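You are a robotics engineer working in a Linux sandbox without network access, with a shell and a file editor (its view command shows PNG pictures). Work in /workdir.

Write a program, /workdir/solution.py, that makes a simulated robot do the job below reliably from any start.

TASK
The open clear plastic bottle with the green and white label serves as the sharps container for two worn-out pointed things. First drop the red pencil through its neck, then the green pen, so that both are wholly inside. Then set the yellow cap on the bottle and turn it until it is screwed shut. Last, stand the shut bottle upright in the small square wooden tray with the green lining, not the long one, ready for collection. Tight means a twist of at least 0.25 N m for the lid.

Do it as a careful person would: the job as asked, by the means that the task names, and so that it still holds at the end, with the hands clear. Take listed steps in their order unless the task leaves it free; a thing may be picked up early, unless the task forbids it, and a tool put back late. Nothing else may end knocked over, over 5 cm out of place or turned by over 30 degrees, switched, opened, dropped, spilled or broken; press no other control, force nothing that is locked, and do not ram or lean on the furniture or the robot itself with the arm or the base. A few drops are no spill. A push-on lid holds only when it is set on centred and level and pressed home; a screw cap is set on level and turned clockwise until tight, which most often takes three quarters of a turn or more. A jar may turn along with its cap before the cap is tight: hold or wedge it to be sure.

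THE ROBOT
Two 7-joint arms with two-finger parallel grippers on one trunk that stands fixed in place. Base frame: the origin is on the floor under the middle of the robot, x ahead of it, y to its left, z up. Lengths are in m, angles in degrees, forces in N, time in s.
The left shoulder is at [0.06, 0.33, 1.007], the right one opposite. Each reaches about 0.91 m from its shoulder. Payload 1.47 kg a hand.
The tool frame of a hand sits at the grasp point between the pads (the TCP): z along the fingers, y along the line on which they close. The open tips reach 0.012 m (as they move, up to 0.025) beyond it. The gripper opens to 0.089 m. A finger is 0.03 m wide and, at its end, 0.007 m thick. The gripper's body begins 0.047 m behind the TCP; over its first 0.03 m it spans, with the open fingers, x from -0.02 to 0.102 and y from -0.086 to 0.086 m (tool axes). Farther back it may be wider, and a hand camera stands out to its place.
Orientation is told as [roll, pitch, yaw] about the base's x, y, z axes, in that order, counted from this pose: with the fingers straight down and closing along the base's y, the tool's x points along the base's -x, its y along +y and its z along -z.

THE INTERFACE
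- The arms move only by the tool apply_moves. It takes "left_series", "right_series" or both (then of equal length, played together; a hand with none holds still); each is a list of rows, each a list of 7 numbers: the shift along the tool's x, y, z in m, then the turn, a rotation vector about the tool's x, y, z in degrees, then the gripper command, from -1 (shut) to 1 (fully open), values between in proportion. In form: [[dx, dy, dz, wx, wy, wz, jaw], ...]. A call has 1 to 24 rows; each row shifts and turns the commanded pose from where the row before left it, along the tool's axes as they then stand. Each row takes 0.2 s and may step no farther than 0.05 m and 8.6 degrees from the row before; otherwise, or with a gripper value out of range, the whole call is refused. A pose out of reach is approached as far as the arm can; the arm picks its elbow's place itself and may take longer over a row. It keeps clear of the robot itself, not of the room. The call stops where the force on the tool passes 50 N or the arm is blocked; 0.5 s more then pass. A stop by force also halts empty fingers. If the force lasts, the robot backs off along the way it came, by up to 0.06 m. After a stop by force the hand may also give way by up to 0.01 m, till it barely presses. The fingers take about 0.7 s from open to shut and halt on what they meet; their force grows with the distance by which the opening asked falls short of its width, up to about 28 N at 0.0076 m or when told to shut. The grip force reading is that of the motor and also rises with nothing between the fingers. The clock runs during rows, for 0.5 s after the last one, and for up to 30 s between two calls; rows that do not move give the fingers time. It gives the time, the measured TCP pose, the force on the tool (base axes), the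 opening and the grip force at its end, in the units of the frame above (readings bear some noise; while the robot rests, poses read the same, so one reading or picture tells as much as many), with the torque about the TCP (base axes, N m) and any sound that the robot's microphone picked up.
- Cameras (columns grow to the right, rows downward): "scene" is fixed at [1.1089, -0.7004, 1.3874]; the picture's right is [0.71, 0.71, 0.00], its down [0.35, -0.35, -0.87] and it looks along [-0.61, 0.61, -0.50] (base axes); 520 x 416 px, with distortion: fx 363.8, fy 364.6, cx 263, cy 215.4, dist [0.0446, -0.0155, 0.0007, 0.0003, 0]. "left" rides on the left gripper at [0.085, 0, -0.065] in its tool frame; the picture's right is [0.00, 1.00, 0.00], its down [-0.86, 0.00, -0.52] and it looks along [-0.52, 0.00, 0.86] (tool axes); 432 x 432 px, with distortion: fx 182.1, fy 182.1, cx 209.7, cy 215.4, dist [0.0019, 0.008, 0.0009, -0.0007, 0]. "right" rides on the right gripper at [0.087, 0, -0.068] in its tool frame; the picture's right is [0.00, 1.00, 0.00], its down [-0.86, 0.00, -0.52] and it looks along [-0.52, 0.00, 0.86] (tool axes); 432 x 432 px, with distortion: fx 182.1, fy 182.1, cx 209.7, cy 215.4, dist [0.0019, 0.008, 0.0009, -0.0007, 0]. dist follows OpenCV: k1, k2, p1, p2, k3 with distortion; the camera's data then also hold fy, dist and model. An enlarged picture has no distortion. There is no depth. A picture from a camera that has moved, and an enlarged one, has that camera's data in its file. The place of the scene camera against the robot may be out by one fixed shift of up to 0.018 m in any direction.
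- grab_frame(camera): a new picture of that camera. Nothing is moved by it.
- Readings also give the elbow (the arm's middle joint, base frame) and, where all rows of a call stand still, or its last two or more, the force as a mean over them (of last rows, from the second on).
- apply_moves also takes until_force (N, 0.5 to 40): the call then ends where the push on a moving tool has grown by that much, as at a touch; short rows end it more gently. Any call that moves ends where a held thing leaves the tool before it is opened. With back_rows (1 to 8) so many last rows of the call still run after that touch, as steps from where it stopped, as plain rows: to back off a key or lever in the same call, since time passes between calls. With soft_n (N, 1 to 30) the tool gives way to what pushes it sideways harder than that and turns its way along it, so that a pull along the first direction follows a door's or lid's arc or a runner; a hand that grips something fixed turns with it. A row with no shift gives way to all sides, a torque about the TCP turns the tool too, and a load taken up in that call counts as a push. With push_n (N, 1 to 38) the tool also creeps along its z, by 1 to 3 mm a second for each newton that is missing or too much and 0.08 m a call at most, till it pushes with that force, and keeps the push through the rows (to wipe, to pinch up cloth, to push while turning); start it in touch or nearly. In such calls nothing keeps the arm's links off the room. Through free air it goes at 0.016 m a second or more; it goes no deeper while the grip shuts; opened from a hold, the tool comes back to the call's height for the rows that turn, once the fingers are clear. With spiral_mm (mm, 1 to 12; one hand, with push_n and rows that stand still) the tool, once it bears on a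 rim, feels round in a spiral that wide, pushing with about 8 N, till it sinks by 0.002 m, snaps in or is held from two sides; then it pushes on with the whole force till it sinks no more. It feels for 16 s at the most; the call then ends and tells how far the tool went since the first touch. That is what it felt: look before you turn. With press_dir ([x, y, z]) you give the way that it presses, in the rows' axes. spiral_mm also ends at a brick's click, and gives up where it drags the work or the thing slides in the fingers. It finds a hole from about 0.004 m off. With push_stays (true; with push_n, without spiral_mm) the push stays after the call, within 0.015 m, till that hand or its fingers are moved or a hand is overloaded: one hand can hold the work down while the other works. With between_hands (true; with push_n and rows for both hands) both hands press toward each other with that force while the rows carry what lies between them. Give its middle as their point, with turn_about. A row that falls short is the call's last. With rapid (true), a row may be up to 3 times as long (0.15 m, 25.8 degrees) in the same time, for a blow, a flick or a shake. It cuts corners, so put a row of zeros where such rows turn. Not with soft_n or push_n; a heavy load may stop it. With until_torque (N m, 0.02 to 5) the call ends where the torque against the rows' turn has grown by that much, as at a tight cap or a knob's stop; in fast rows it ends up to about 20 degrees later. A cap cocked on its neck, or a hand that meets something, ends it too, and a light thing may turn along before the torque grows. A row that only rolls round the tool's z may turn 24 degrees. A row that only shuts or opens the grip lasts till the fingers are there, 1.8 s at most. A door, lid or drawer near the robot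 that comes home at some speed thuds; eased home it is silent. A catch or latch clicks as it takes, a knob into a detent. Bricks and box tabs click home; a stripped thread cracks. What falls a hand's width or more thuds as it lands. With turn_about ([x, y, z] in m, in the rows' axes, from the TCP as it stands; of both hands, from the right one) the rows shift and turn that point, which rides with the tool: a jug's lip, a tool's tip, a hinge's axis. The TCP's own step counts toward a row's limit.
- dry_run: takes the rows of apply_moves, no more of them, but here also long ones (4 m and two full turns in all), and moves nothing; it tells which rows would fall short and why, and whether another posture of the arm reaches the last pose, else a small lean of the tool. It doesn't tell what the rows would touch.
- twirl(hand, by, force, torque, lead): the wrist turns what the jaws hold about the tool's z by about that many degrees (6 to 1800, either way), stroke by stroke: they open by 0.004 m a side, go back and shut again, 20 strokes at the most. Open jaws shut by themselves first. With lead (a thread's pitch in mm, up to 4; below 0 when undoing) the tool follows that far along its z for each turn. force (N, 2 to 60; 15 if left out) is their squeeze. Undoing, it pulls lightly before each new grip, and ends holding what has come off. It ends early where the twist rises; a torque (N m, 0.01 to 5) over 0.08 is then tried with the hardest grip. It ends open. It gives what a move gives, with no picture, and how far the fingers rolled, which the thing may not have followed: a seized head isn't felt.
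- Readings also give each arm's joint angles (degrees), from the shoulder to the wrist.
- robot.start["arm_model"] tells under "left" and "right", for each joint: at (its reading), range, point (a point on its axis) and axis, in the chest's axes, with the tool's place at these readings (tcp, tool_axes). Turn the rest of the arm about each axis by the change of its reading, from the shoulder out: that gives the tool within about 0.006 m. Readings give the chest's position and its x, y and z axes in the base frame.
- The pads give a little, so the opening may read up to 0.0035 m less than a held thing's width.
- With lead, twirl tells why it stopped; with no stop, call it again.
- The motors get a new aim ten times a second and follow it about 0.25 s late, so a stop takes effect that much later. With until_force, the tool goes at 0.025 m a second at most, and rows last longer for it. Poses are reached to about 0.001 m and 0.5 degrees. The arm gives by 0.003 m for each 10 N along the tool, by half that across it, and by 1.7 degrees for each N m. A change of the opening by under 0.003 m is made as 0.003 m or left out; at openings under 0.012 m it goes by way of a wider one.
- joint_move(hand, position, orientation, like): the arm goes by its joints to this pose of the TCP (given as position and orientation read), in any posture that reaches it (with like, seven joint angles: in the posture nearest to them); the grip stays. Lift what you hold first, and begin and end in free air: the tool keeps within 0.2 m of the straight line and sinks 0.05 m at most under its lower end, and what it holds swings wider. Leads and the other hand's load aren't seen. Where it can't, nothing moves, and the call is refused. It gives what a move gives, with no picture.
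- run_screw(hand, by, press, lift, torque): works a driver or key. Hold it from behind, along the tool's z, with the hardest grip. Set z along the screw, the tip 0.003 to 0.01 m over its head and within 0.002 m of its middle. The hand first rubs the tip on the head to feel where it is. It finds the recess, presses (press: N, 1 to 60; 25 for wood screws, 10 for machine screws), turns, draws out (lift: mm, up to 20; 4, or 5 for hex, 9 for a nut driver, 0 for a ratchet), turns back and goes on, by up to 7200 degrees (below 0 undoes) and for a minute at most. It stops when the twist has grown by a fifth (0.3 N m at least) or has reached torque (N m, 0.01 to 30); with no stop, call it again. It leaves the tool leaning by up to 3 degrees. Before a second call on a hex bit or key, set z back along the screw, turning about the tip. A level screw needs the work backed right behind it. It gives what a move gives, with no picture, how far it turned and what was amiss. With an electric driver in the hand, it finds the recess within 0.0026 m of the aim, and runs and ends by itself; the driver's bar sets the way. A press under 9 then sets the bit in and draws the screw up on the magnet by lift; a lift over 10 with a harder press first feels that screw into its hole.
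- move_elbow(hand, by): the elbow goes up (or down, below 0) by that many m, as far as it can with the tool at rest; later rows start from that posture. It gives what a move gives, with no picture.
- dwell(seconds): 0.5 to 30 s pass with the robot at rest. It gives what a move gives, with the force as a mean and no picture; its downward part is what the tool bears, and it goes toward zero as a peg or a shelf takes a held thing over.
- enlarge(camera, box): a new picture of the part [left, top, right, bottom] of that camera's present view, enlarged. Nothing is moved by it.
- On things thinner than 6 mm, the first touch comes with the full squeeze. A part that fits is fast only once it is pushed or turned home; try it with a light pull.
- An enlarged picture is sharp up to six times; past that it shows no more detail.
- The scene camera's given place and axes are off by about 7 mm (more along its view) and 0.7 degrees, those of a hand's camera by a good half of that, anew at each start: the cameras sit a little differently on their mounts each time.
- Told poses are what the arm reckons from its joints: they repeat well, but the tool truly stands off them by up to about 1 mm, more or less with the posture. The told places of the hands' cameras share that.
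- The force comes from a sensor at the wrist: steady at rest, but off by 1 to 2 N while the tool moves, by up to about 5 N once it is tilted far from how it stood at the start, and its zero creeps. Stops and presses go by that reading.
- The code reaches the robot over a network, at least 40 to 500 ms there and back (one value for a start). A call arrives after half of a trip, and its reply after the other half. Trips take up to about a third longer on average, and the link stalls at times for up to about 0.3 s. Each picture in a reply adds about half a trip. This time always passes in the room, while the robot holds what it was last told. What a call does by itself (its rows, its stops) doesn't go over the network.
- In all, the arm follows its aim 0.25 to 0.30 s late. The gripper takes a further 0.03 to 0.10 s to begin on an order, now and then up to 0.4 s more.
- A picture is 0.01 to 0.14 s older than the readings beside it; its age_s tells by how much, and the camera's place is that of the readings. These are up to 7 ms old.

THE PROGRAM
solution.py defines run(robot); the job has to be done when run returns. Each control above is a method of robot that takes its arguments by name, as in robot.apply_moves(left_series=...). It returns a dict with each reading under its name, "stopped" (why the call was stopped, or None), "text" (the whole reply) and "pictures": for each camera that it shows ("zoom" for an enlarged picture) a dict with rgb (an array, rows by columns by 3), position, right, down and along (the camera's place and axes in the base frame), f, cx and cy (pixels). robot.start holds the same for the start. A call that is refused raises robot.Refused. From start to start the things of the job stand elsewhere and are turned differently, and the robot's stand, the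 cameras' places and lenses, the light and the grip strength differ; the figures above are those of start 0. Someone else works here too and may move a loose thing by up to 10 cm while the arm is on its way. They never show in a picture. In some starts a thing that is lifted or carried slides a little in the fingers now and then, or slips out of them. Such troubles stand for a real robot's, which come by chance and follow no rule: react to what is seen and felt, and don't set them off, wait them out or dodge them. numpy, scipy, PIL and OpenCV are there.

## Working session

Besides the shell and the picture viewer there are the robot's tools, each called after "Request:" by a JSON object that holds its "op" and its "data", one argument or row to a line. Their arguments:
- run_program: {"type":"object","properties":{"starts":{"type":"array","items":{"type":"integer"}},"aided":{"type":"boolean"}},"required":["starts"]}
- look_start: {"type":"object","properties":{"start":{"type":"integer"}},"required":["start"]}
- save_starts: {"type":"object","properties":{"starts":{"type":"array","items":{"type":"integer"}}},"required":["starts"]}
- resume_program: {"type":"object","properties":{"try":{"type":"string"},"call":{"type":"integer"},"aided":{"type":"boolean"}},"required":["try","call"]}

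Start 0 reads:
time: 0.0
left_position: [0.3601, 0.1541, 1.1982]
left_orientation: [-0.1, -0.1, 0.0]
left_wrist_force: [0.0, 0.0, 0.0]
left_ft_torque: [0.0, 0.0, 0.0]
left_finger_gap: 0.0889
left_grasp_force: 0.0
left_joint angles: [63.0, -22.0, -23.0, 97.9, -8.6, 102.2, -140.4]
left_elbow: [0.049, 0.3969, 1.2969]
right_position: [0.3585, -0.1578, 1.2323]
right_orientation: [0.0, -0.1, -0.1]
right_wrist_force: [0.0, 0.0, 0.0]
right_ft_torque: [0.0, 0.0, 0.0]
right_finger_gap: 0.0889
right_grasp_force: 0.1
right_joint angles: [72.1, -20.6, -29.1, 89.2, -10.5, 108.6, -138.7]
right_elbow: [0.066, -0.395, 1.2969]
chest position: [-0.0, 0.0001, 1.0069]
chest axes: [[1.0, 0.0, 0.0], [0.0, 1.0, 0.0], [0.0, 0.0, 1.0]]
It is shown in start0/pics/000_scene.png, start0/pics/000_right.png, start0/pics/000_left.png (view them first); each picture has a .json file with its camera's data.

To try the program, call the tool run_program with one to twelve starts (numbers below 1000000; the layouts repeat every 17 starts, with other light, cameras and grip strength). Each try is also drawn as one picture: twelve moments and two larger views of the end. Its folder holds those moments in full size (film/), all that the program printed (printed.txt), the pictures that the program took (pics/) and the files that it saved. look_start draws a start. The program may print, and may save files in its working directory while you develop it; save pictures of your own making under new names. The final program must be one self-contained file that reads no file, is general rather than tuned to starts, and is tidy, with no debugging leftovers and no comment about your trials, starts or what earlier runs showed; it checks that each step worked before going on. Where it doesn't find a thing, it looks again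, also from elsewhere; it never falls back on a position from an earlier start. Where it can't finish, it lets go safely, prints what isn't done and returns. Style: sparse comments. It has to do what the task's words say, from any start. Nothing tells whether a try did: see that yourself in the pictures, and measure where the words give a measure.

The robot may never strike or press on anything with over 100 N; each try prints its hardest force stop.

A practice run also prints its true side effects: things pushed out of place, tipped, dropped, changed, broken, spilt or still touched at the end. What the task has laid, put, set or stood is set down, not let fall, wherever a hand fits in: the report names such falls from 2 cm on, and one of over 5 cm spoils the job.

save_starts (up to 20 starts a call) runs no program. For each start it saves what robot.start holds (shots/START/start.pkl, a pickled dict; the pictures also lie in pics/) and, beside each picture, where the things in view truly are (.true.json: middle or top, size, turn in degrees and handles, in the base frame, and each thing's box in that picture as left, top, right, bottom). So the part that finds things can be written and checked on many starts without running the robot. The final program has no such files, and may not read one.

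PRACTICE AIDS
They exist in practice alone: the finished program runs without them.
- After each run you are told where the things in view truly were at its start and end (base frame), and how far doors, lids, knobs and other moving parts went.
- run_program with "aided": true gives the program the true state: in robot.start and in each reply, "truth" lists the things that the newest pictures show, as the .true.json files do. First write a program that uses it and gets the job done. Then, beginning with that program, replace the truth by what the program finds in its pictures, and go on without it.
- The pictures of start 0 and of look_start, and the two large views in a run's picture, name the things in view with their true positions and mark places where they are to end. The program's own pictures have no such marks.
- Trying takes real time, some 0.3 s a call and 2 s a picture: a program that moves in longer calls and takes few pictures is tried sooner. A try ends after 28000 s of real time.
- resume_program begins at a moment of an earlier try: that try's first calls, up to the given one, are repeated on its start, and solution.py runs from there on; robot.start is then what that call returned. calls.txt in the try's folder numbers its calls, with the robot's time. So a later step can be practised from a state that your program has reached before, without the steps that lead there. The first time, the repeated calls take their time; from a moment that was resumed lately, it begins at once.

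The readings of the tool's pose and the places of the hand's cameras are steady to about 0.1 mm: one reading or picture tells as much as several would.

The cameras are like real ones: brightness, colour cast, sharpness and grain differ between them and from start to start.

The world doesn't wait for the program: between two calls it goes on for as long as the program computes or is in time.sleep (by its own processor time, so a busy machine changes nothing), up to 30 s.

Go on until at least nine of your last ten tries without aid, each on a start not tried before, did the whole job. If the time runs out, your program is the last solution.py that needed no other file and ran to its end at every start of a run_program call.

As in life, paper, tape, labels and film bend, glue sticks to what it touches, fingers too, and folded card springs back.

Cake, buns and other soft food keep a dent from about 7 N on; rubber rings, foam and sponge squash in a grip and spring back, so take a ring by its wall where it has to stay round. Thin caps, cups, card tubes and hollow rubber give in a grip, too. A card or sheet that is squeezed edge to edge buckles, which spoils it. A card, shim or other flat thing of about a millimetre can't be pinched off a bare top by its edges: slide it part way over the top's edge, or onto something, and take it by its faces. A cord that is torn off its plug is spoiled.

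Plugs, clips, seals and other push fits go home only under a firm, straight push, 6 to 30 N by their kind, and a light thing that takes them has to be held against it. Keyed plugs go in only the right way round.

```bash
cd /workdir; ls -laR . | head -50; cat start0/pics/*.json; nproc; free -g; python3 -c "import cv2, scipy, numpy; print(cv2.__version__, scipy.__version__, numpy.__version__)"; pip list 2>/dev/null
```

```text
.:
total 16
drwxr-xr-x  4 agent agent 4096 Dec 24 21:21 .
drwxr-xr-x 22 root  root  4096 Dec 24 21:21 ..
drwxr-xr-x  2 agent agent 4096 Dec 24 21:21 pics
drwxr-xr-x  3 agent agent 4096 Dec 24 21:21 start0

./pics:
total 8
drwxr-xr-x 2 agent agent 4096 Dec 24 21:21 .
drwxr-xr-x 4 agent agent 4096 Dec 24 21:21 ..

./start0:
total 12
drwxr-xr-x 3 agent agent 4096 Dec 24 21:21 .
drwxr-xr-x 4 agent agent 4096 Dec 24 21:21 ..
drwxr-xr-x 2 agent agent 4096 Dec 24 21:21 pics

./start0/pics:
total 772
drwxr-xr-x 2 agent agent   4096 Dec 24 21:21 .
drwxr-xr-x 3 agent agent   4096 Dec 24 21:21 ..
-rw-r--r-- 1 agent agent    272 Jan  1  1970 000_left.json
-rw-r--r-- 1 agent agent 213012 Jan  1  1970 000_left.png
-rw-r--r-- 1 agent agent    271 Jan  1  1970 000_right.json
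-rw-r--r-- 1 agent agent 251067 Jan  1  1970 000_right.png
-rw-r--r-- 1 agent agent    276 Jan  1  1970 000_scene.json
-rw-r--r-- 1 agent agent 296347 Jan  1  1970 000_scene.png
{"position": [0.2739, 0.1548, 1.263], "right": [0.002, 1.0, -0.0003], "down": [0.8543, -0.0015, 0.5198], "along": [0.5198, -0.0014, -0.8543], "f": 182.1, "cx": 209.7, "cy": 215.4, "fy": 182.1, "dist": [0.0019, 0.008, 0.0009, -0.0007, 0], "model": "radial", "age_s": 0.031}{"position": [0.2721, -0.1582, 1.2996], "right": [0.003, 1.0, -0.0], "down": [0.8546, -0.0025, 0.5191], "along": [0.5191, -0.0016, -0.8546], "f": 182.1, "cx": 209.7, "cy": 215.4, "fy": 182.1, "dist": [0.0019, 0.008, 0.0009, -0.0007, 0], "model": "radial", "age_s": 0.024}{"position": [1.1089, -0.7004, 1.3874], "right": [0.7055, 0.7087, 0.0], "down": [0.3549, -0.3533, -0.8656], "along": [-0.6134, 0.6107, -0.5008], "f": 363.8, "cx": 263.0, "cy": 215.4, "fy": 364.6, "dist": [0.0446, -0.0155, 0.0007, 0.0003, 0], "model": "radial", "age_s": 0.117}2
               total        used        free      shared  buff/cache   available
Mem:               3           0           3           0           0           3
Swap:              0           0           0
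4.12.0 1.16.1 2.3.5
```

View /workdir/start0/pics/000_scene.png

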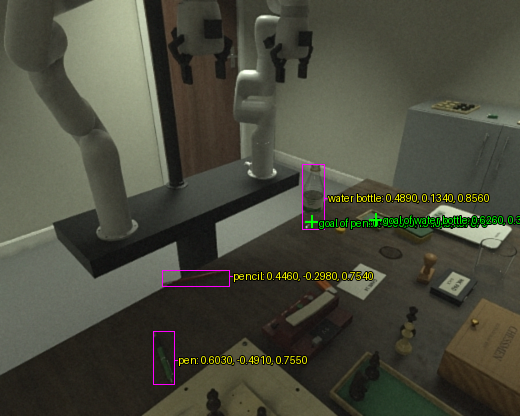

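View /workdir/start0/pics/000_right.png

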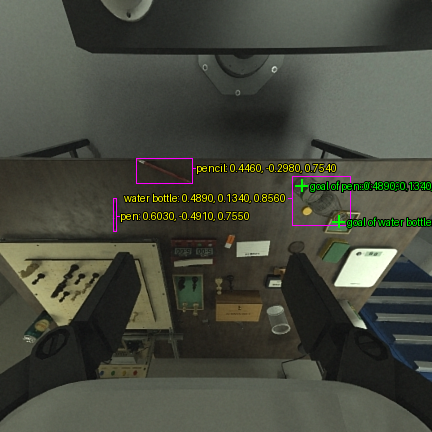

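View /workdir/start0/pics/000_left.png

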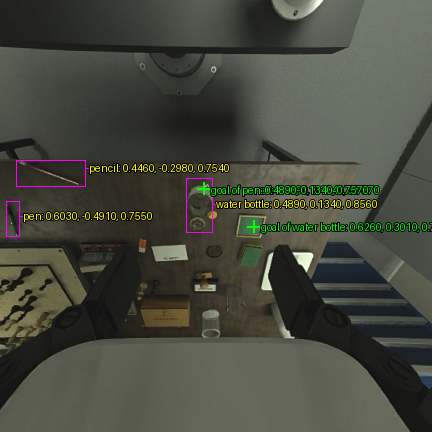

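Request:
{"op": "save_starts", "data": {
  "starts": [0,1,2,3,4,5,6,7,8,9,10,11,12,13,14,15,16]
}}

```text
shots/0: start.pkl, pics/000_scene.true.json, pics/000_right.true.json, pics/000_left.true.json
shots/1: start.pkl, pics/000_scene.true.json, pics/000_right.true.json, pics/000_left.true.json
shots/2: start.pkl, pics/000_scene.true.json, pics/000_right.true.json, pics/000_left.true.json
shots/3: start.pkl, pics/000_scene.true.json, pics/000_right.true.json, pics/000_left.true.json
shots/4: start.pkl, pics/000_scene.true.json, pics/000_right.true.json, pics/000_left.true.json
shots/5: start.pkl, pics/000_scene.true.json, pics/000_right.true.json, pics/000_left.true.json
shots/6: start.pkl, pics/000_scene.true.json, pics/000_right.true.json, pics/000_left.true.json
shots/7: start.pkl, pics/000_scene.true.json, pics/000_right.true.json, pics/000_left.true.json
shots/8: start.pkl, pics/000_scene.true.json, pics/000_right.true.json, pics/000_left.true.json
shots/9: start.pkl, pics/000_scene.true.json, pics/000_right.true.json, pics/000_left.true.json
shots/10: start.pkl, pics/000_scene.true.json, pics/000_right.true.json, pics/000_left.true.json
shots/11: start.pkl, pics/000_scene.true.json, pics/000_right.true.json, pics/000_left.true.json
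shots/12: start.pkl, pics/000_scene.true.json, pics/000_right.true.json, pics/000_left.true.json
shots/13: start.pkl, pics/000_scene.true.json, pics/000_right.true.json, pics/000_left.true.json
shots/14: start.pkl, pics/000_scene.true.json, pics/000_right.true.json, pics/000_left.true.json
shots/15: start.pkl, pics/000_scene.true.json, pics/000_right.true.json, pics/000_left.true.json
shots/16: start.pkl, pics/000_scene.true.json, pics/000_right.true.json, pics/000_left.true.json
```

```bash
cd /workdir; ls -R shots/0; cat shots/0/pics/*.true.json; python3 -c "
import pickle
d=pickle.load(open('shots/0/start.pkl','rb'))
for k,v in d.items():
    if k=='pictures':
        for c,p in v.items():
            print(c,{a:(b if a!='rgb' else b.shape) for a,b in p.items()})
    else: print(k,repr(v))
"
```

```text
shots/0:
pics
start.pkl

shots/0/pics:
000_left.json
000_left.png
000_left.true.json
000_right.json
000_right.png
000_right.true.json
000_scene.json
000_scene.png
000_scene.true.json
{"time_s": 0.0, "things": [{"name": "pencil", "centre": [0.446, -0.298, 0.754], "size": [0.172, 0.008, 0.008], "yaw": 65.0, "tilt": 0, "foot_top_z": [0.75, 0.758], "box": [16, 160, 85, 186]}, {"name": "water bottle", "centre": [0.489, 0.134, 0.856], "size": [0.064, 0.064, 0.213], "yaw": 25.0, "tilt": 0, "foot_top_z": [0.75, 0.963], "box": [186, 178, 212, 232]}, {"name": "pen", "centre": [0.603, -0.491, 0.755], "size": [0.142, 0.012, 0.01], "yaw": 164.0, "tilt": 0, "foot_top_z": [0.75, 0.76], "box": [6, 201, 19, 236]}, {"name": "weighing tray", "top": [0.626, 0.301, 0.755], "size": [0.074, 0.074], "yaw": -93.0}]}{"time_s": 0.0, "things": [{"name": "pencil", "centre": [0.446, -0.298, 0.754], "size": [0.172, 0.008, 0.008], "yaw": 65.0, "tilt": 0, "foot_top_z": [0.75, 0.758], "box": [136, 158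, 192, 183]}, {"name": "water bottle", "centre": [0.489, 0.134, 0.856], "size": [0.064, 0.064, 0.213], "yaw": 25.0, "tilt": 0, "foot_top_z": [0.75, 0.963], "box": [292, 176, 350, 225]}, {"name": "pen", "centre": [0.603, -0.491, 0.755], "size": [0.142, 0.012, 0.01], "yaw": 164.0, "tilt": 0, "foot_top_z": [0.75, 0.76], "box": [113, 198, 116, 231]}, {"name": "weighing tray", "top": [0.626, 0.301, 0.755], "size": [0.074, 0.074], "yaw": -93.0}]}{"time_s": 0.0, "things": [{"name": "pencil", "centre": [0.446, -0.298, 0.754], "size": [0.172, 0.008, 0.008], "yaw": 65.0, "tilt": 0, "foot_top_z": [0.75, 0.758], "box": [162, 270, 229, 286]}, {"name": "water bottle", "centre": [0.489, 0.134, 0.856], "size": [0.064, 0.064, 0.213], "yaw": 25.0, "tilt": 0, "foot_top_z": [0.75, 0.963], "box": [302, 164, 324, 229]}, {"name": "pen", "centre": [0.603, -0.491, 0.755], "size": [0.142, 0.012, 0.01], "yaw": 164.0, "tilt": 0, "foot_top_z": [0.75, 0.76], "box": [153, 331, 174, 384]}, {"name": "weighing tray", "top": [0.626, 0.301, 0.755], "size": [0.074, 0.074], "yaw": -93.0}]}stopped None
text 'time: 0.0\nleft_position: [0.3601, 0.1541, 1.1982]\nleft_orientation: [-0.1, -0.1, 0.0]\nleft_wrist_force: [0.0, 0.0, 0.0]\nleft_ft_torque: [0.0, 0.0, 0.0]\nleft_finger_gap: 0.0889\nleft_grasp_force: 0.0\nleft_joint angles: [63.0, -22.0, -23.0, 97.9, -8.6, 102.2, -140.4]\nleft_elbow: [0.049, 0.3969, 1.2969]\nright_position: [0.3585, -0.1578, 1.2323]\nright_orientation: [0.0, -0.1, -0.1]\nright_wrist_force: [0.0, 0.0, 0.0]\nright_ft_torque: [0.0, 0.0, 0.0]\nright_finger_gap: 0.0889\nright_grasp_force: 0.1\nright_joint angles: [72.1, -20.6, -29.1, 89.2, -10.5, 108.6, -138.7]\nright_elbow: [0.066, -0.395, 1.2969]\nchest position: [-0.0, 0.0001, 1.0069]\nchest axes: [[1.0, 0.0, 0.0], [0.0, 1.0, 0.0], [0.0, 0.0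, 1.0]]'
time 0.0
left_position [0.3601, 0.1541, 1.1982]
left_orientation [-0.1, -0.1, 0.0]
left_wrist_force [0.0, 0.0, 0.0]
left_ft_torque [0.0, 0.0, 0.0]
left_finger_gap 0.0889
left_grasp_force 0.0
left_joint angles [63.0, -22.0, -23.0, 97.9, -8.6, 102.2, -140.4]
left_elbow [0.049, 0.3969, 1.2969]
right_position [0.3585, -0.1578, 1.2323]
right_orientation [0.0, -0.1, -0.1]
right_wrist_force [0.0, 0.0, 0.0]
right_ft_torque [0.0, 0.0, 0.0]
right_finger_gap 0.0889
right_grasp_force 0.1
right_joint angles [72.1, -20.6, -29.1, 89.2, -10.5, 108.6, -138.7]
right_elbow [0.066, -0.395, 1.2969]
chest position [-0.0, 0.0001, 1.0069]
chest axes [[1.0, 0.0, 0.0], [0.0, 1.0, 0.0], [0.0, 0.0, 1.0]]
scene {'position': array([ 1.1089, -0.7004,  1.3874]), 'right': array([0.7055, 0.7087, 0.    ]), 'down': array([ 0.3549, -0.3533, -0.8656]), 'along': array([-0.6134,  0.6107, -0.5008]), 'f': 363.8, 'cx': 263.0, 'cy': 215.4, 'fy': 364.6, 'dist': array([ 0.0446, -0.0155,  0.0007,  0.0003,  0.    ]), 'model': 'radial', 'age_s': 0.117, 'rgb': (416, 520, 3)}
right {'position': array([ 0.2721, -0.1582,  1.2996]), 'right': array([ 0.003,  1.   , -0.   ]), 'down': array([ 0.8546, -0.0025,  0.5191]), 'along': array([ 0.5191, -0.0016, -0.8546]), 'f': 182.1, 'cx': 209.7, 'cy': 215.4, 'fy': 182.1, 'dist': array([ 0.0019,  0.008 ,  0.0009, -0.0007,  0.    ]), 'model': 'radial', 'age_s': 0.024, 'rgb': (432, 432, 3)}
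left {'position': array([0.2739, 0.1548, 1.263 ]), 'right': array([ 2.e-03,  1.e+00, -3.e-04]), 'down': array([ 0.8543, -0.0015,  0.5198]), 'along': array([ 0.5198, -0.0014, -0.8543]), 'f': 182.1, 'cx': 209.7, 'cy': 215.4, 'fy': 182.1, 'dist': array([ 0.0019,  0.008 ,  0.0009, -0.0007,  0.    ]), 'model': 'radial', 'age_s': 0.031, 'rgb': (432, 432, 3)}
arm_model {'left': {'at': [63.0, -21.99, -22.97, 97.9, -8.64, 102.23, -140.36], 'range': [[-175.0, 175.0], [-116.0, 118.0], [-175.0, 175.0], [-3.0, 181.0], [-175.0, 175.0], [-95.0, 178.0], [-175.0, 175.0]], 'point': [[0.06, 0.33, 0.0], [0.06, 0.33, 0.0], [0.0102, 0.4278, 0.2717], [0.0488, 0.3971, 0.2898], [0.301, 0.2029, 0.4379], [0.301, 0.2029, 0.4379], [0.3597, 0.1542, 0.3411]], 'axis': [[0.0, 0.0, -1.0], [0.891, 0.454, 0.0], [0.17, -0.3337, -0.9272], [0.6561, 0.7404, -0.1461], [-0.7517, 0.6239, -0.214], [0.6385, 0.7696, 0.0007], [-0.0022, 0.0009, 1.0]], 'slides': [False, False, False, False, False, False, False], 'tcp': [0.36, 0.1541, 0.1913], 'tool_axes': [[-1.0, 0.0008, -0.0022], [0.0008, 1.0, -0.0009], [0.0022, -0.0009, -1.0]]}, 'right': {'at': [72.11, -20.56, -29.13, 89.22, -10.47, 108.6, -138.71], 'range': [[-175.0, 175.0], [-116.0, 118.0], [-175.0, 175.0], [-3.0, 181.0], [-175.0, 175.0], [-95.0, 178.0], [-175.0, 175.0]], 'point': [[0.06, -0.33, 0.0], [0.06, -0.33, 0.0], [0.0284, -0.4279, 0.2743], [0.0659, -0.3949, 0.2904], [0.301, -0.2076, 0.4721], [0.301, -0.2076, 0.4721], [0.3583, -0.1576, 0.3751]], 'axis': [[0.0, 0.0, 1.0], [-0.9517, 0.3071, 0.0], [-0.1078, -0.3341, 0.9363], [-0.6914, 0.702, 0.1709], [0.7129, 0.6243, 0.3194], [-0.6585, 0.7526, -0.0013], [0.0013, -0.0007, -1.0]], 'slides': [False, False, False, False, False, False, False], 'tcp': [0.3585, -0.1577, 0.2253], 'tool_axes': [[-1.0, 0.0019, -0.0013],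 [0.0019, 1.0, -0.0006], [0.0013, -0.0007, -1.0]]}}
```

```bash
cd /workdir; python3 -c "
import json,pickle
for s in range(17):
    t={}
    for c in ['scene','left','right']:
        for th in json.load(open(f'shots/{s}/pics/000_{c}.true.json'))['things']:
            t.setdefault(th['name'],th)
    d=pickle.load(open(f'shots/{s}/start.pkl','rb'))
    print('---',s,d['left_position'],d['right_position'],d['chest position'],d['pictures']['scene']['position'],d['pictures']['scene']['f'],d['pictures']['left']['f'])
    for k,v in t.items(): print('  ',k,v.get('centre',v.get('top')),v['size'],v['yaw'],v.get('foot_top_z'))
"
python3 -c "
import cv2,numpy as np
for c in ['scene','left','right']:
    ims=[cv2.imread(f'/workdir/shots/{s}/pics/000_{c}.png') for s in range(17)]
    for k in range(3):
        sub=ims[k*6:k*6+6]
        while len(sub)<6: sub.append(np.zeros_like(ims[0]))
        sub=[cv2.resize(i,(ims[0].shape[1],ims[0].shape[0])) for i in sub]
        cv2.imwrite(f'/workdir/pics/m_{c}{k}.png',np.vstack([np.hstack(sub[:3]),np.hstack(sub[3:])]))
"
```

```text
--- 0 [0.3601, 0.1541, 1.1982] [0.3585, -0.1578, 1.2323] [-0.0, 0.0001, 1.0069] [ 1.1089 -0.7004  1.3874] 363.8 182.1
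   pencil [0.446, -0.298, 0.754] [0.172, 0.008, 0.008] 65.0 [0.75, 0.758]
   water bottle [0.489, 0.134, 0.856] [0.064, 0.064, 0.213] 25.0 [0.75, 0.963]
   pen [0.603, -0.491, 0.755] [0.142, 0.012, 0.01] 164.0 [0.75, 0.76]
   weighing tray [0.626, 0.301, 0.755] [0.074, 0.074] -93.0 None
--- 1 [0.3594, 0.1554, 1.2445] [0.367, -0.1369, 1.182] [0.0001, 0.0, 1.0069] [1.0313 0.6345 1.2583] 438.7 182.1
   pencil [0.637, 0.022, 0.754] [0.172, 0.008, 0.008] -85.0 [0.75, 0.758]
   water bottle [0.522, -0.064, 0.856] [0.064, 0.064, 0.213] 29.0 [0.75, 0.963]
   pen [0.456, -0.443, 0.755] [0.142, 0.012, 0.01] 57.0 [0.75, 0.76]
   weighing tray [0.476, 0.345, 0.755] [0.074, 0.074] 178.0 None
--- 2 [0.3751, 0.1115, 1.2187] [0.3336, -0.2057, 1.1968] [0.0001, -0.0002, 1.007] [1.3091 0.3778 1.1865] 457.6 182.1
   pencil [0.618, 0.032, 0.754] [0.172, 0.008, 0.008] -151.0 [0.75, 0.758]
   water bottle [0.636, -0.135, 0.856] [0.064, 0.064, 0.213] -13.0 [0.75, 0.963]
   pen [0.615, -0.325, 0.755] [0.142, 0.012, 0.01] 104.0 [0.75, 0.76]
   weighing tray [0.586, 0.314, 0.755] [0.074, 0.074] 156.0 None
--- 3 [0.362, 0.1494, 1.2444] [0.3459, -0.1832, 1.2014] [-0.0001, 0.0, 1.007] [ 0.4639 -0.8921  1.2235] 393.1 182.1
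   pencil [0.453, -0.109, 0.754] [0.172, 0.008, 0.008] 94.0 [0.75, 0.758]
   water bottle [0.671, 0.021, 0.856] [0.064, 0.064, 0.213] -32.0 [0.75, 0.963]
   pen [0.511, -0.358, 0.755] [0.142, 0.012, 0.01] 167.0 [0.75, 0.76]
   weighing tray [0.622, 0.256, 0.755] [0.074, 0.074] 2.0 None
--- 4 [0.3272, 0.2146, 1.2586] [0.3166, -0.0497, 1.2565] [0.0001, 0.0001, 1.0073] [ 1.1441 -0.4153  1.2207] 385.4 182.1
   pencil [0.636, -0.103, 0.754] [0.172, 0.008, 0.008] 36.0 [0.75, 0.758]
   water bottle [0.536, 0.136, 0.856] [0.064, 0.064, 0.213] 36.0 [0.75, 0.963]
   pen [0.523, -0.178, 0.755] [0.142, 0.012, 0.01] 100.0 [0.75, 0.76]
   weighing tray [0.521, 0.304, 0.755] [0.074, 0.074] 10.0 None
--- 5 [0.3804, 0.0927, 1.2033] [0.3372, -0.1988, 1.281] [0.0001, 0.0001, 1.0068] [ 1.3913 -0.3713  1.2006] 472.9 182.1
   pencil [0.564, -0.176, 0.754] [0.172, 0.008, 0.008] 108.0 [0.75, 0.758]
   water bottle [0.636, -0.034, 0.856] [0.064, 0.064, 0.213] 36.0 [0.75, 0.963]
   pen [0.595, -0.5, 0.755] [0.142, 0.012, 0.01] -135.0 [0.75, 0.76]
   weighing tray [0.583, 0.226, 0.755] [0.074, 0.074] 31.0 None
--- 6 [0.3634, 0.1455, 1.2391] [0.356, -0.164, 1.2257] [0.0, -0.0001, 1.007] [ 0.7903 -0.8087  1.1884] 406.2 182.1
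   pencil [0.586, -0.14, 0.754] [0.172, 0.008, 0.008] 79.0 [0.75, 0.758]
   water bottle [0.624, 0.058, 0.856] [0.064, 0.064, 0.213] -41.0 [0.75, 0.963]
   pen [0.712, -0.195, 0.755] [0.142, 0.012, 0.01] -85.0 [0.75, 0.76]
   weighing tray [0.785, 0.108, 0.755] [0.074, 0.074] -79.0 None
--- 7 [0.3526, 0.1707, 1.2613] [0.3517, -0.1718, 1.2589] [0.0002, 0.0001, 1.0071] [ 0.328  -0.9383  1.3655] 393.0 182.1
   pencil [0.65, -0.119, 0.754] [0.172, 0.008, 0.008] 100.0 [0.75, 0.758]
   water bottle [0.524, 0.022, 0.856] [0.064, 0.064, 0.213] -62.0 [0.75, 0.963]
   pen [0.573, -0.432, 0.755] [0.142, 0.012, 0.01] -51.0 [0.75, 0.76]
   weighing tray [0.581, 0.299, 0.755] [0.074, 0.074] 8.0 None
--- 8 [0.3414, 0.1914, 1.2594] [0.3756, -0.1109, 1.2198] [-0.0, -0.0, 1.007] [ 0.6799 -0.6477  1.2644] 381.8 182.1
   pencil [0.534, -0.012, 0.754] [0.172, 0.008, 0.008] 57.0 [0.75, 0.758]
   water bottle [0.68, -0.008, 0.856] [0.064, 0.064, 0.213] -171.0 [0.75, 0.963]
   pen [0.581, -0.126, 0.755] [0.142, 0.012, 0.01] -173.0 [0.75, 0.76]
   weighing tray [0.572, 0.337, 0.755] [0.074, 0.074] 30.0 None
--- 9 [0.3341, 0.2052, 1.2156] [0.3714, -0.1235, 1.2308] [0.0001, 0.0, 1.007] [1.1097 0.4822 1.3668] 450.4 182.1
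   pencil [0.549, -0.186, 0.754] [0.172, 0.008, 0.008] -129.0 [0.75, 0.758]
   water bottle [0.575, 0.104, 0.856] [0.064, 0.064, 0.213] 174.0 [0.75, 0.963]
   pen [0.53, -0.091, 0.755] [0.142, 0.012, 0.01] -178.0 [0.75, 0.76]
   weighing tray [0.546, 0.302, 0.755] [0.074, 0.074] -109.0 None
--- 10 [0.3758, 0.1095, 1.2343] [0.3672, -0.1364, 1.239] [-0.0002, -0.0, 1.0068] [0.2243 0.8253 1.3152] 408.8 182.1
   pencil [0.668, -0.166, 0.754] [0.172, 0.008, 0.008] 86.0 [0.75, 0.758]
   water bottle [0.551, -0.07, 0.856] [0.064, 0.064, 0.213] 99.0 [0.75, 0.963]
   pen [0.524, -0.321, 0.755] [0.142, 0.012, 0.01] -17.0 [0.75, 0.76]
   weighing tray [0.64, 0.351, 0.755] [0.074, 0.074] 76.0 None
--- 11 [0.3814, 0.0894, 1.1872] [0.3539, -0.1675, 1.2348] [-0.0001, 0.0001, 1.0067] [1.0879 0.5713 1.2163] 416.7 182.1
   pencil [0.634, -0.031, 0.754] [0.172, 0.008, 0.008] 91.0 [0.75, 0.758]
   water bottle [0.563, -0.049, 0.856] [0.064, 0.064, 0.213] 59.0 [0.75, 0.963]
   pen [0.658, -0.509, 0.755] [0.142, 0.012, 0.01] 14.0 [0.75, 0.76]
   weighing tray [0.639, 0.199, 0.755] [0.074, 0.074] 94.0 None
--- 12 [0.2997, 0.1128, 1.2587] [0.3735, -0.1178, 1.1913] [-0.0, 0.0002, 1.0069] [-0.0357  0.9462  1.4733] 568.8 182.1
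   pencil [0.601, -0.116, 0.754] [0.172, 0.008, 0.008] -105.0 [0.75, 0.758]
   water bottle [0.612, 0.02, 0.856] [0.064, 0.064, 0.213] -101.0 [0.75, 0.963]
   pen [0.723, -0.114, 0.755] [0.142, 0.012, 0.01] 86.0 [0.75, 0.76]
   weighing tray [0.705, 0.202, 0.755] [0.074, 0.074] -175.0 None
--- 13 [0.3779, 0.1027, 1.1857] [0.3328, -0.2066, 1.2622] [0.0001, -0.0002, 1.007] [ 1.2107 -0.5681  1.2974] 387.2 182.1
   pencil [0.514, -0.29, 0.754] [0.172, 0.008, 0.008] -77.0 [0.75, 0.758]
   water bottle [0.613, -0.138, 0.856] [0.064, 0.064, 0.213] -178.0 [0.75, 0.963]
   pen [0.659, -0.353, 0.755] [0.142, 0.012, 0.01] -37.0 [0.75, 0.76]
   weighing tray [0.595, 0.368, 0.755] [0.074, 0.074] 167.0 None
--- 14 [0.3534, 0.1685, 1.1772] [0.3789, -0.098, 1.1929] [-0.0, 0.0, 1.0068] [0.9873 0.75   1.1712] 375.0 182.1
   pencil [0.553, -0.075, 0.754] [0.172, 0.008, 0.008] -108.0 [0.75, 0.758]
   water bottle [0.732, 0.171, 0.856] [0.064, 0.064, 0.213] 126.0 [0.75, 0.963]
   pen [0.623, -0.323, 0.755] [0.142, 0.012, 0.01] -102.0 [0.75, 0.76]
   weighing tray [0.651, 0.315, 0.755] [0.074, 0.074] 118.0 None
--- 15 [0.325, 0.2183, 1.2344] [0.366, -0.1389, 1.2339] [-0.0001, 0.0001, 1.0071] [ 1.4396 -0.7673  1.3665] 568.8 182.1
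   pencil [0.631, -0.108, 0.754] [0.172, 0.008, 0.008] 12.0 [0.75, 0.758]
   water bottle [0.646, 0.097, 0.856] [0.064, 0.064, 0.213] -17.0 [0.75, 0.963]
   pen [0.623, -0.297, 0.755] [0.142, 0.012, 0.01] -44.0 [0.75, 0.76]
   weighing tray [0.552, 0.428, 0.755] [0.074, 0.074] 121.0 None
--- 16 [0.3497, 0.1775, 1.2419] [0.3535, -0.1667, 1.2281] [-0.0001, 0.0, 1.0071] [0.555  0.7669 1.3131] 398.3 182.1
   pencil [0.684, -0.268, 0.754] [0.172, 0.008, 0.008] 76.0 [0.75, 0.758]
   water bottle [0.598, 0.025, 0.856] [0.064, 0.064, 0.213] 36.0 [0.75, 0.963]
   pen [0.546, -0.123, 0.755] [0.142, 0.012, 0.01] 51.0 [0.75, 0.76]
   weighing tray [0.621, 0.209, 0.755] [0.074, 0.074] -105.0 None
```

View /workdir/pics/m_scene0.png

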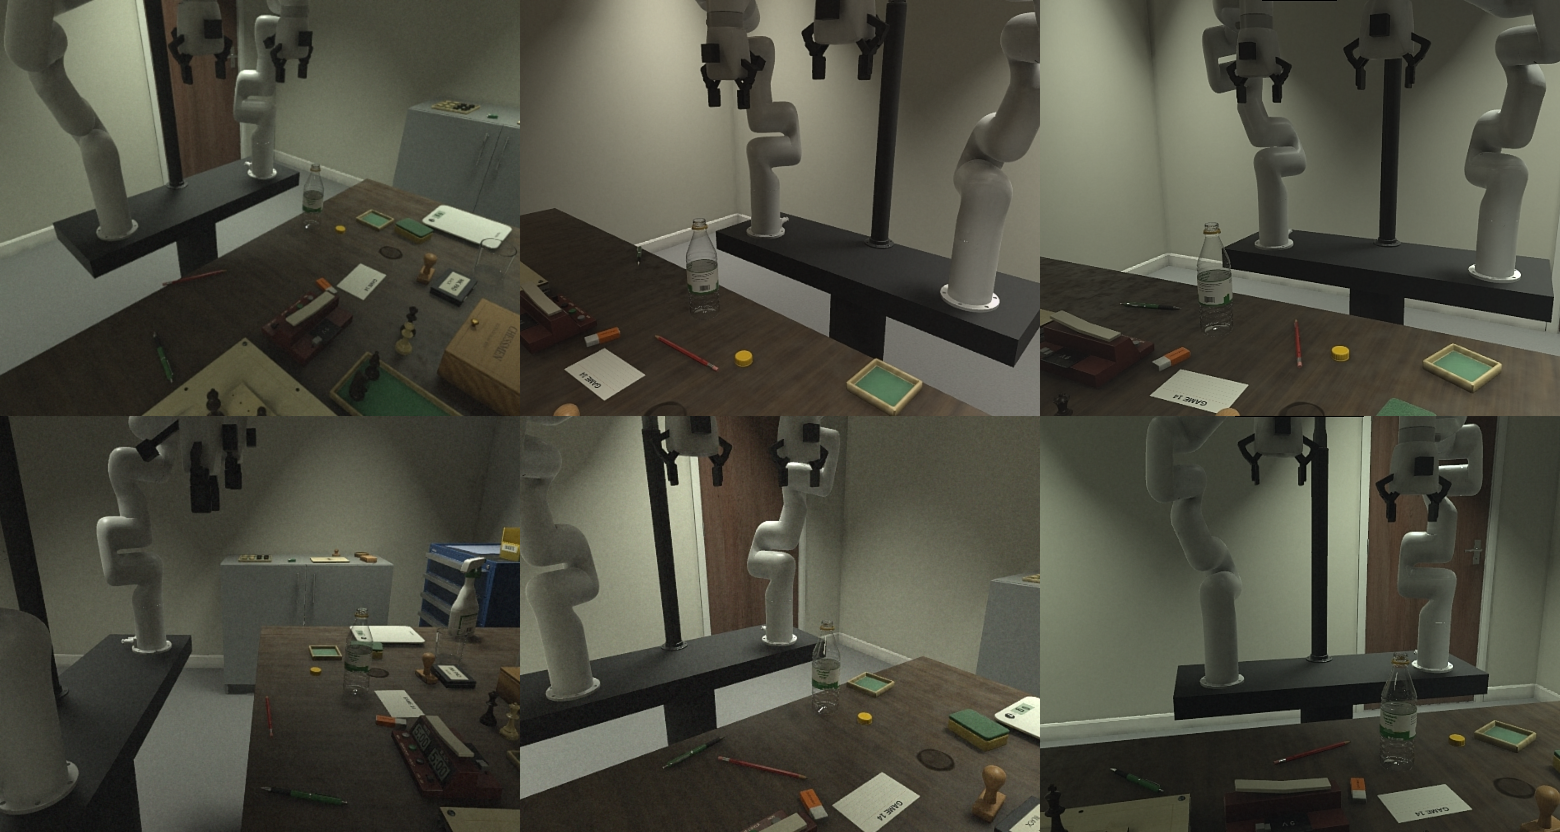

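View /workdir/pics/m_left0.png

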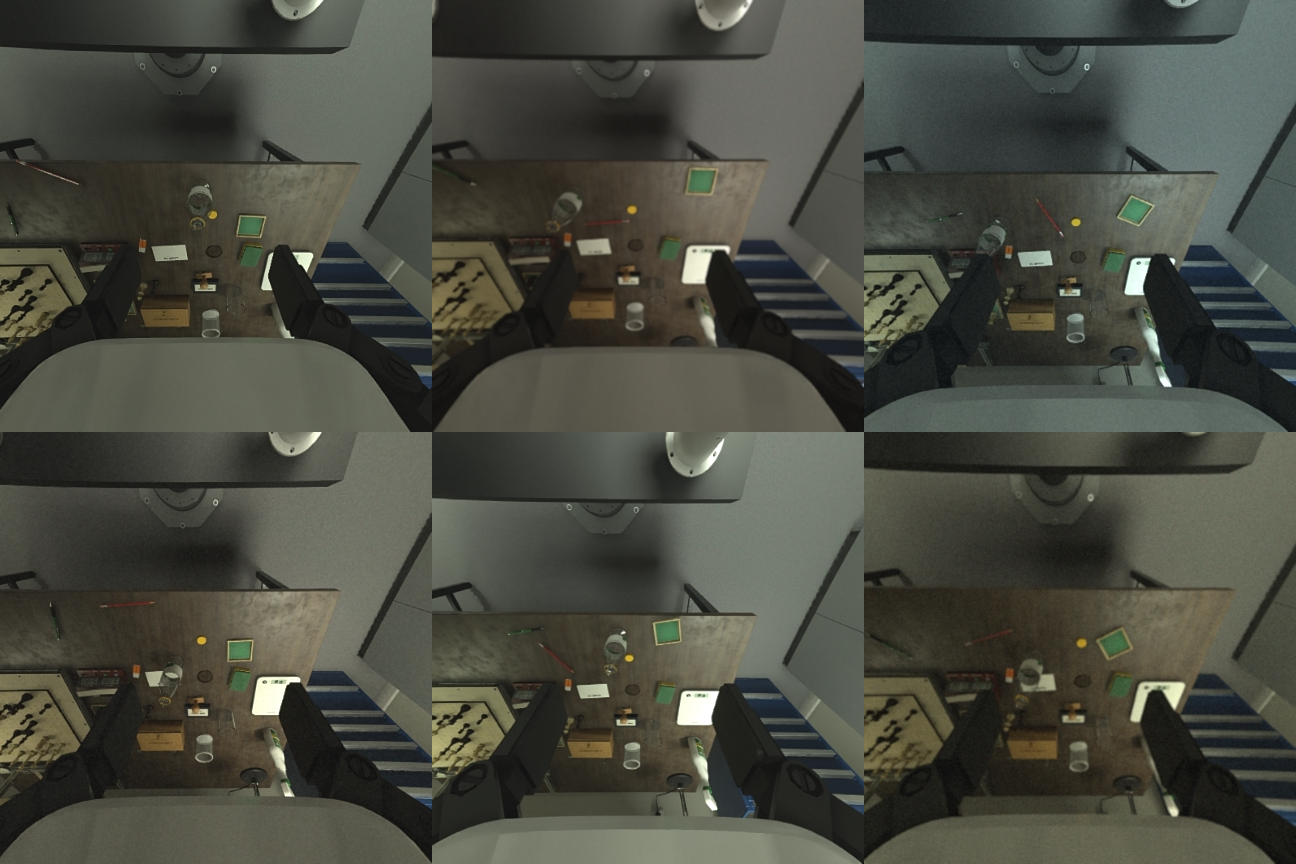

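View /workdir/pics/m_scene1.png

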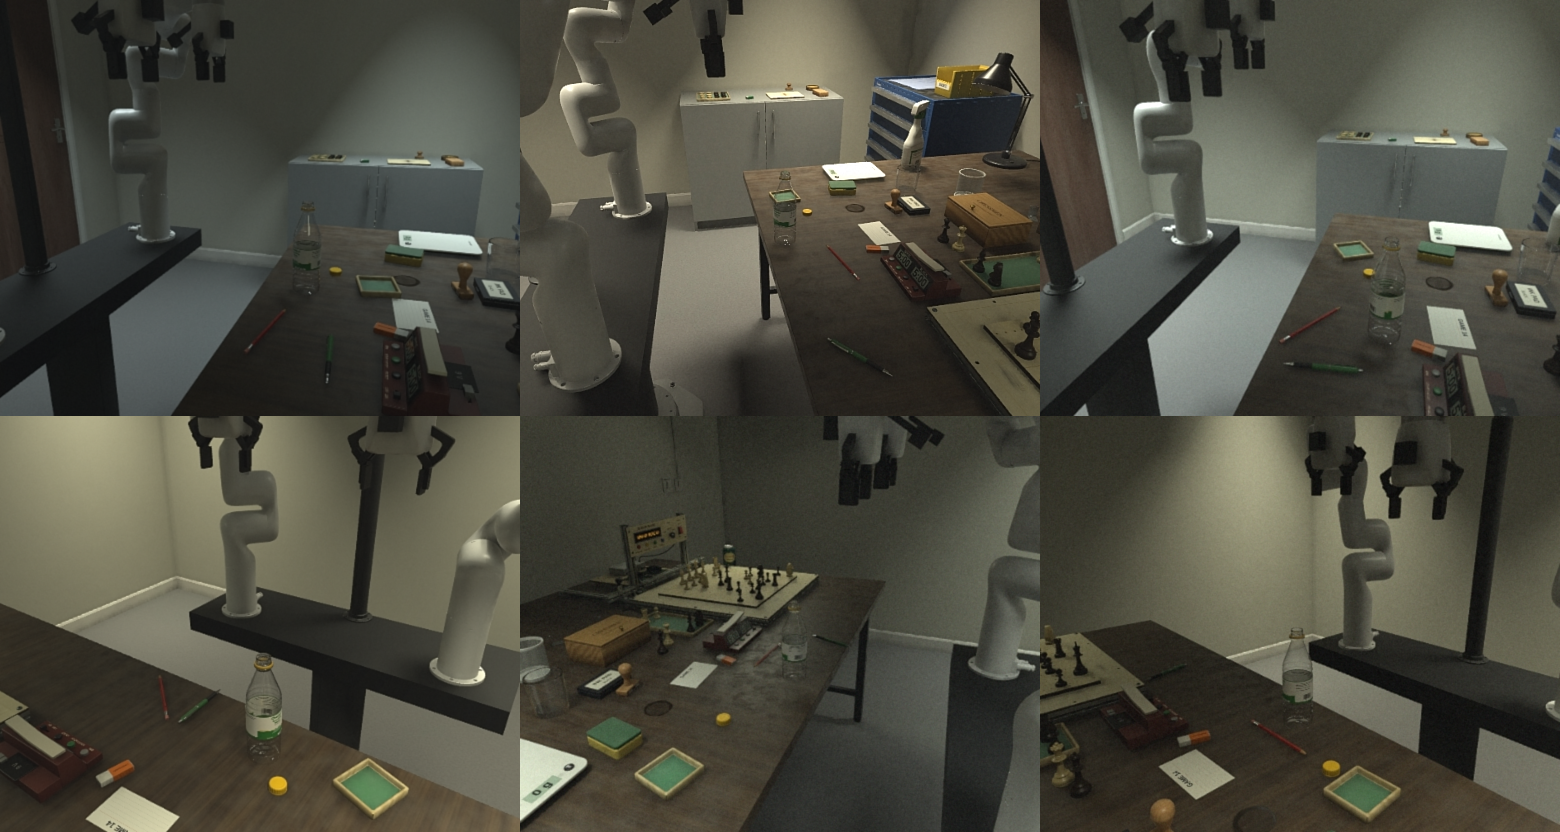

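View /workdir/pics/m_scene2.png

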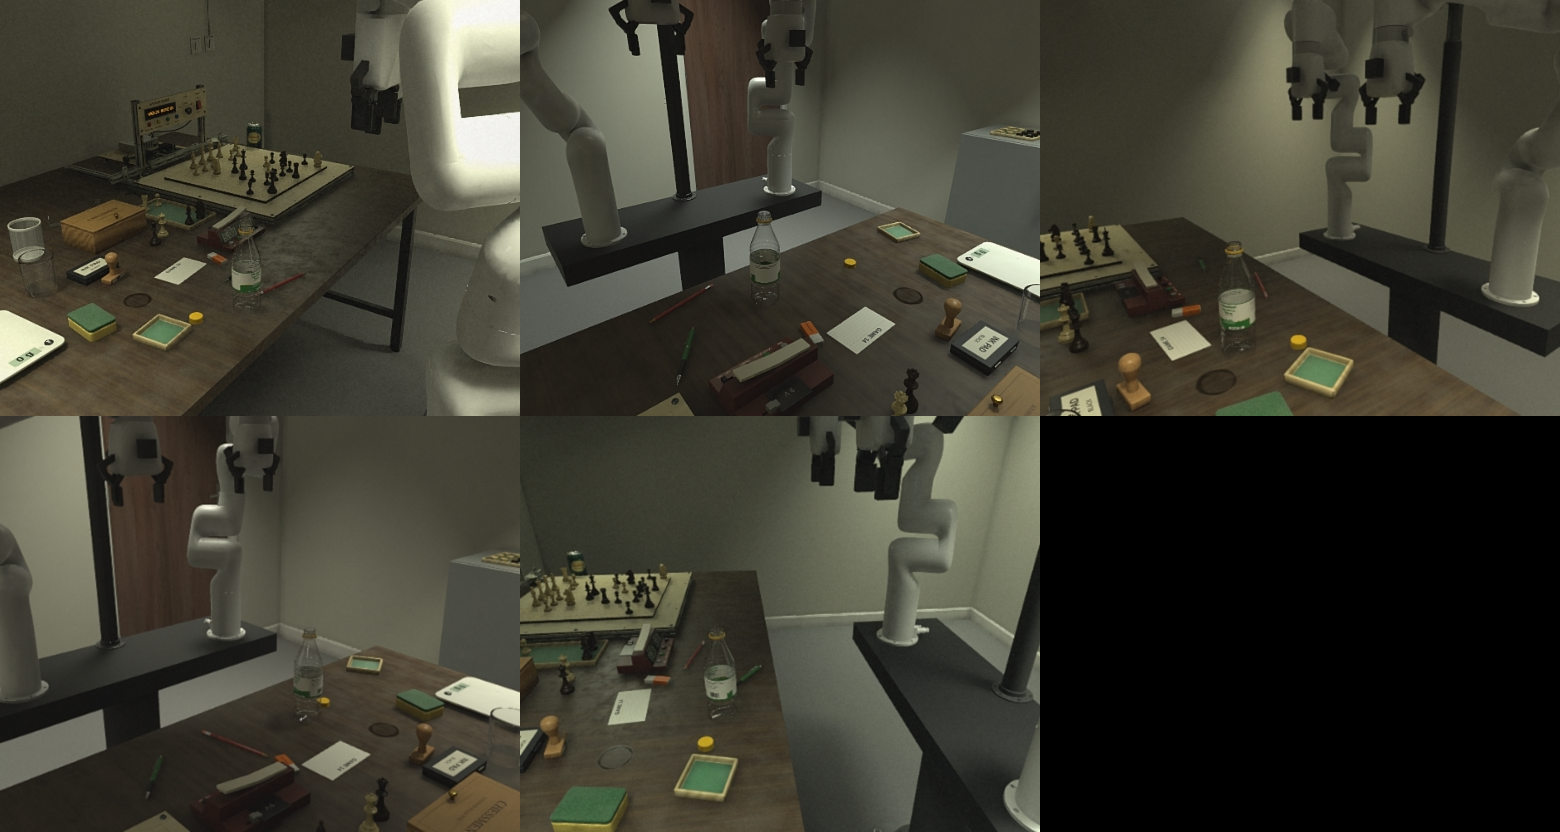

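View /workdir/pics/m_right1.png

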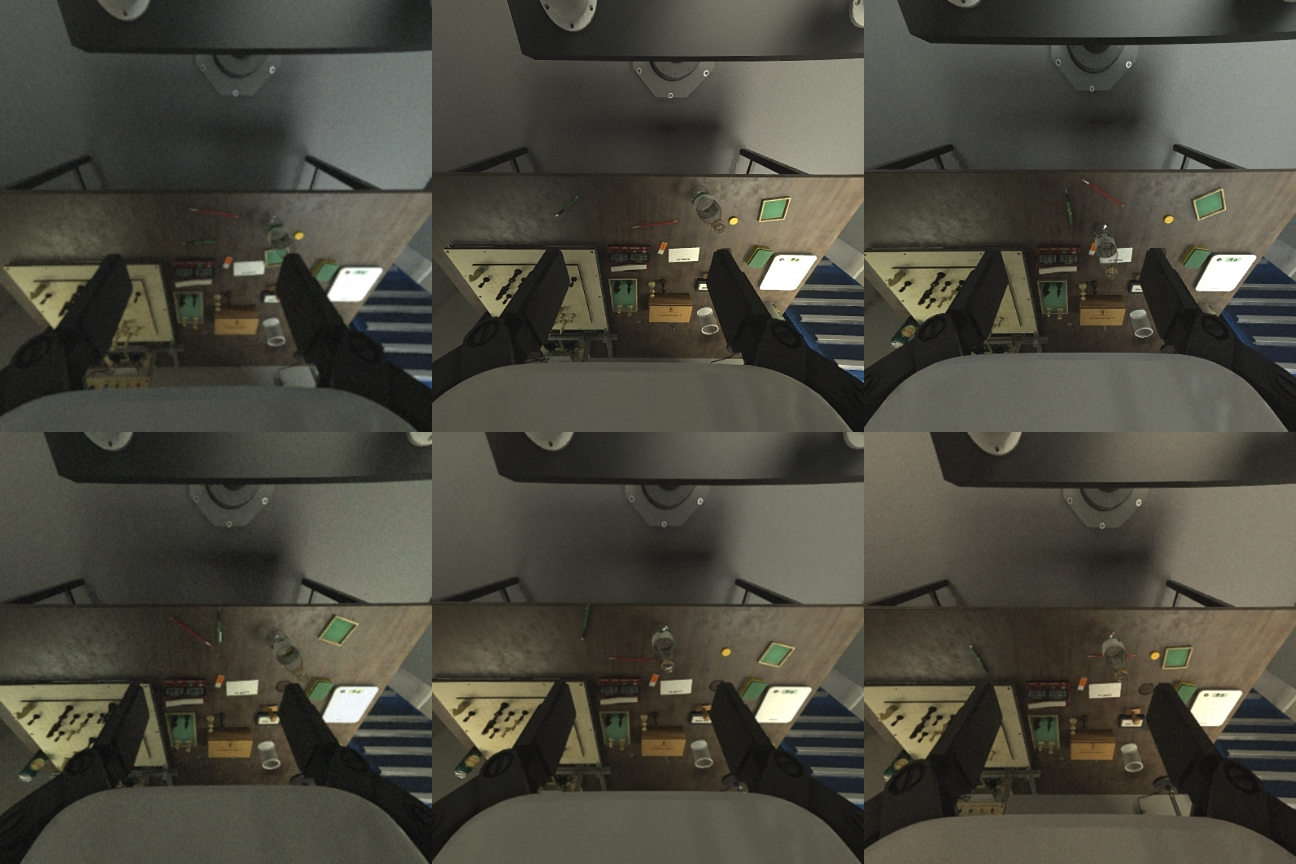

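```bash
cd /workdir; python3 -c "
import pickle,numpy as np
from scipy.spatial.transform import Rotation as Ro
np.set_printoptions(precision=4,suppress=True,linewidth=200)
for s in range(17):
    d=pickle.load(open(f'shots/{s}/start.pkl','rb'))
    for h in ['left','right']:
        R=Ro.from_euler('xyz',d[h+'_orientation'],degrees=True).as_matrix()@np.diag([-1,1,-1.])
        p=d[h]
        print(s,h,R.T@(p['position']-d[h+'_position']),R.T@p['along'],R.T@p['right'],p['f'],p['cx'],p['cy'],p['rgb'].shape,p['dist'], d[h+'_joint angles'])
    print(d['scene']['rgb'].shape)
"
```

```text
Traceback (most recent call last):
  File "<string>", line 9, in <module>
    p=d[h]
      ~^^^
KeyError: 'left'
```

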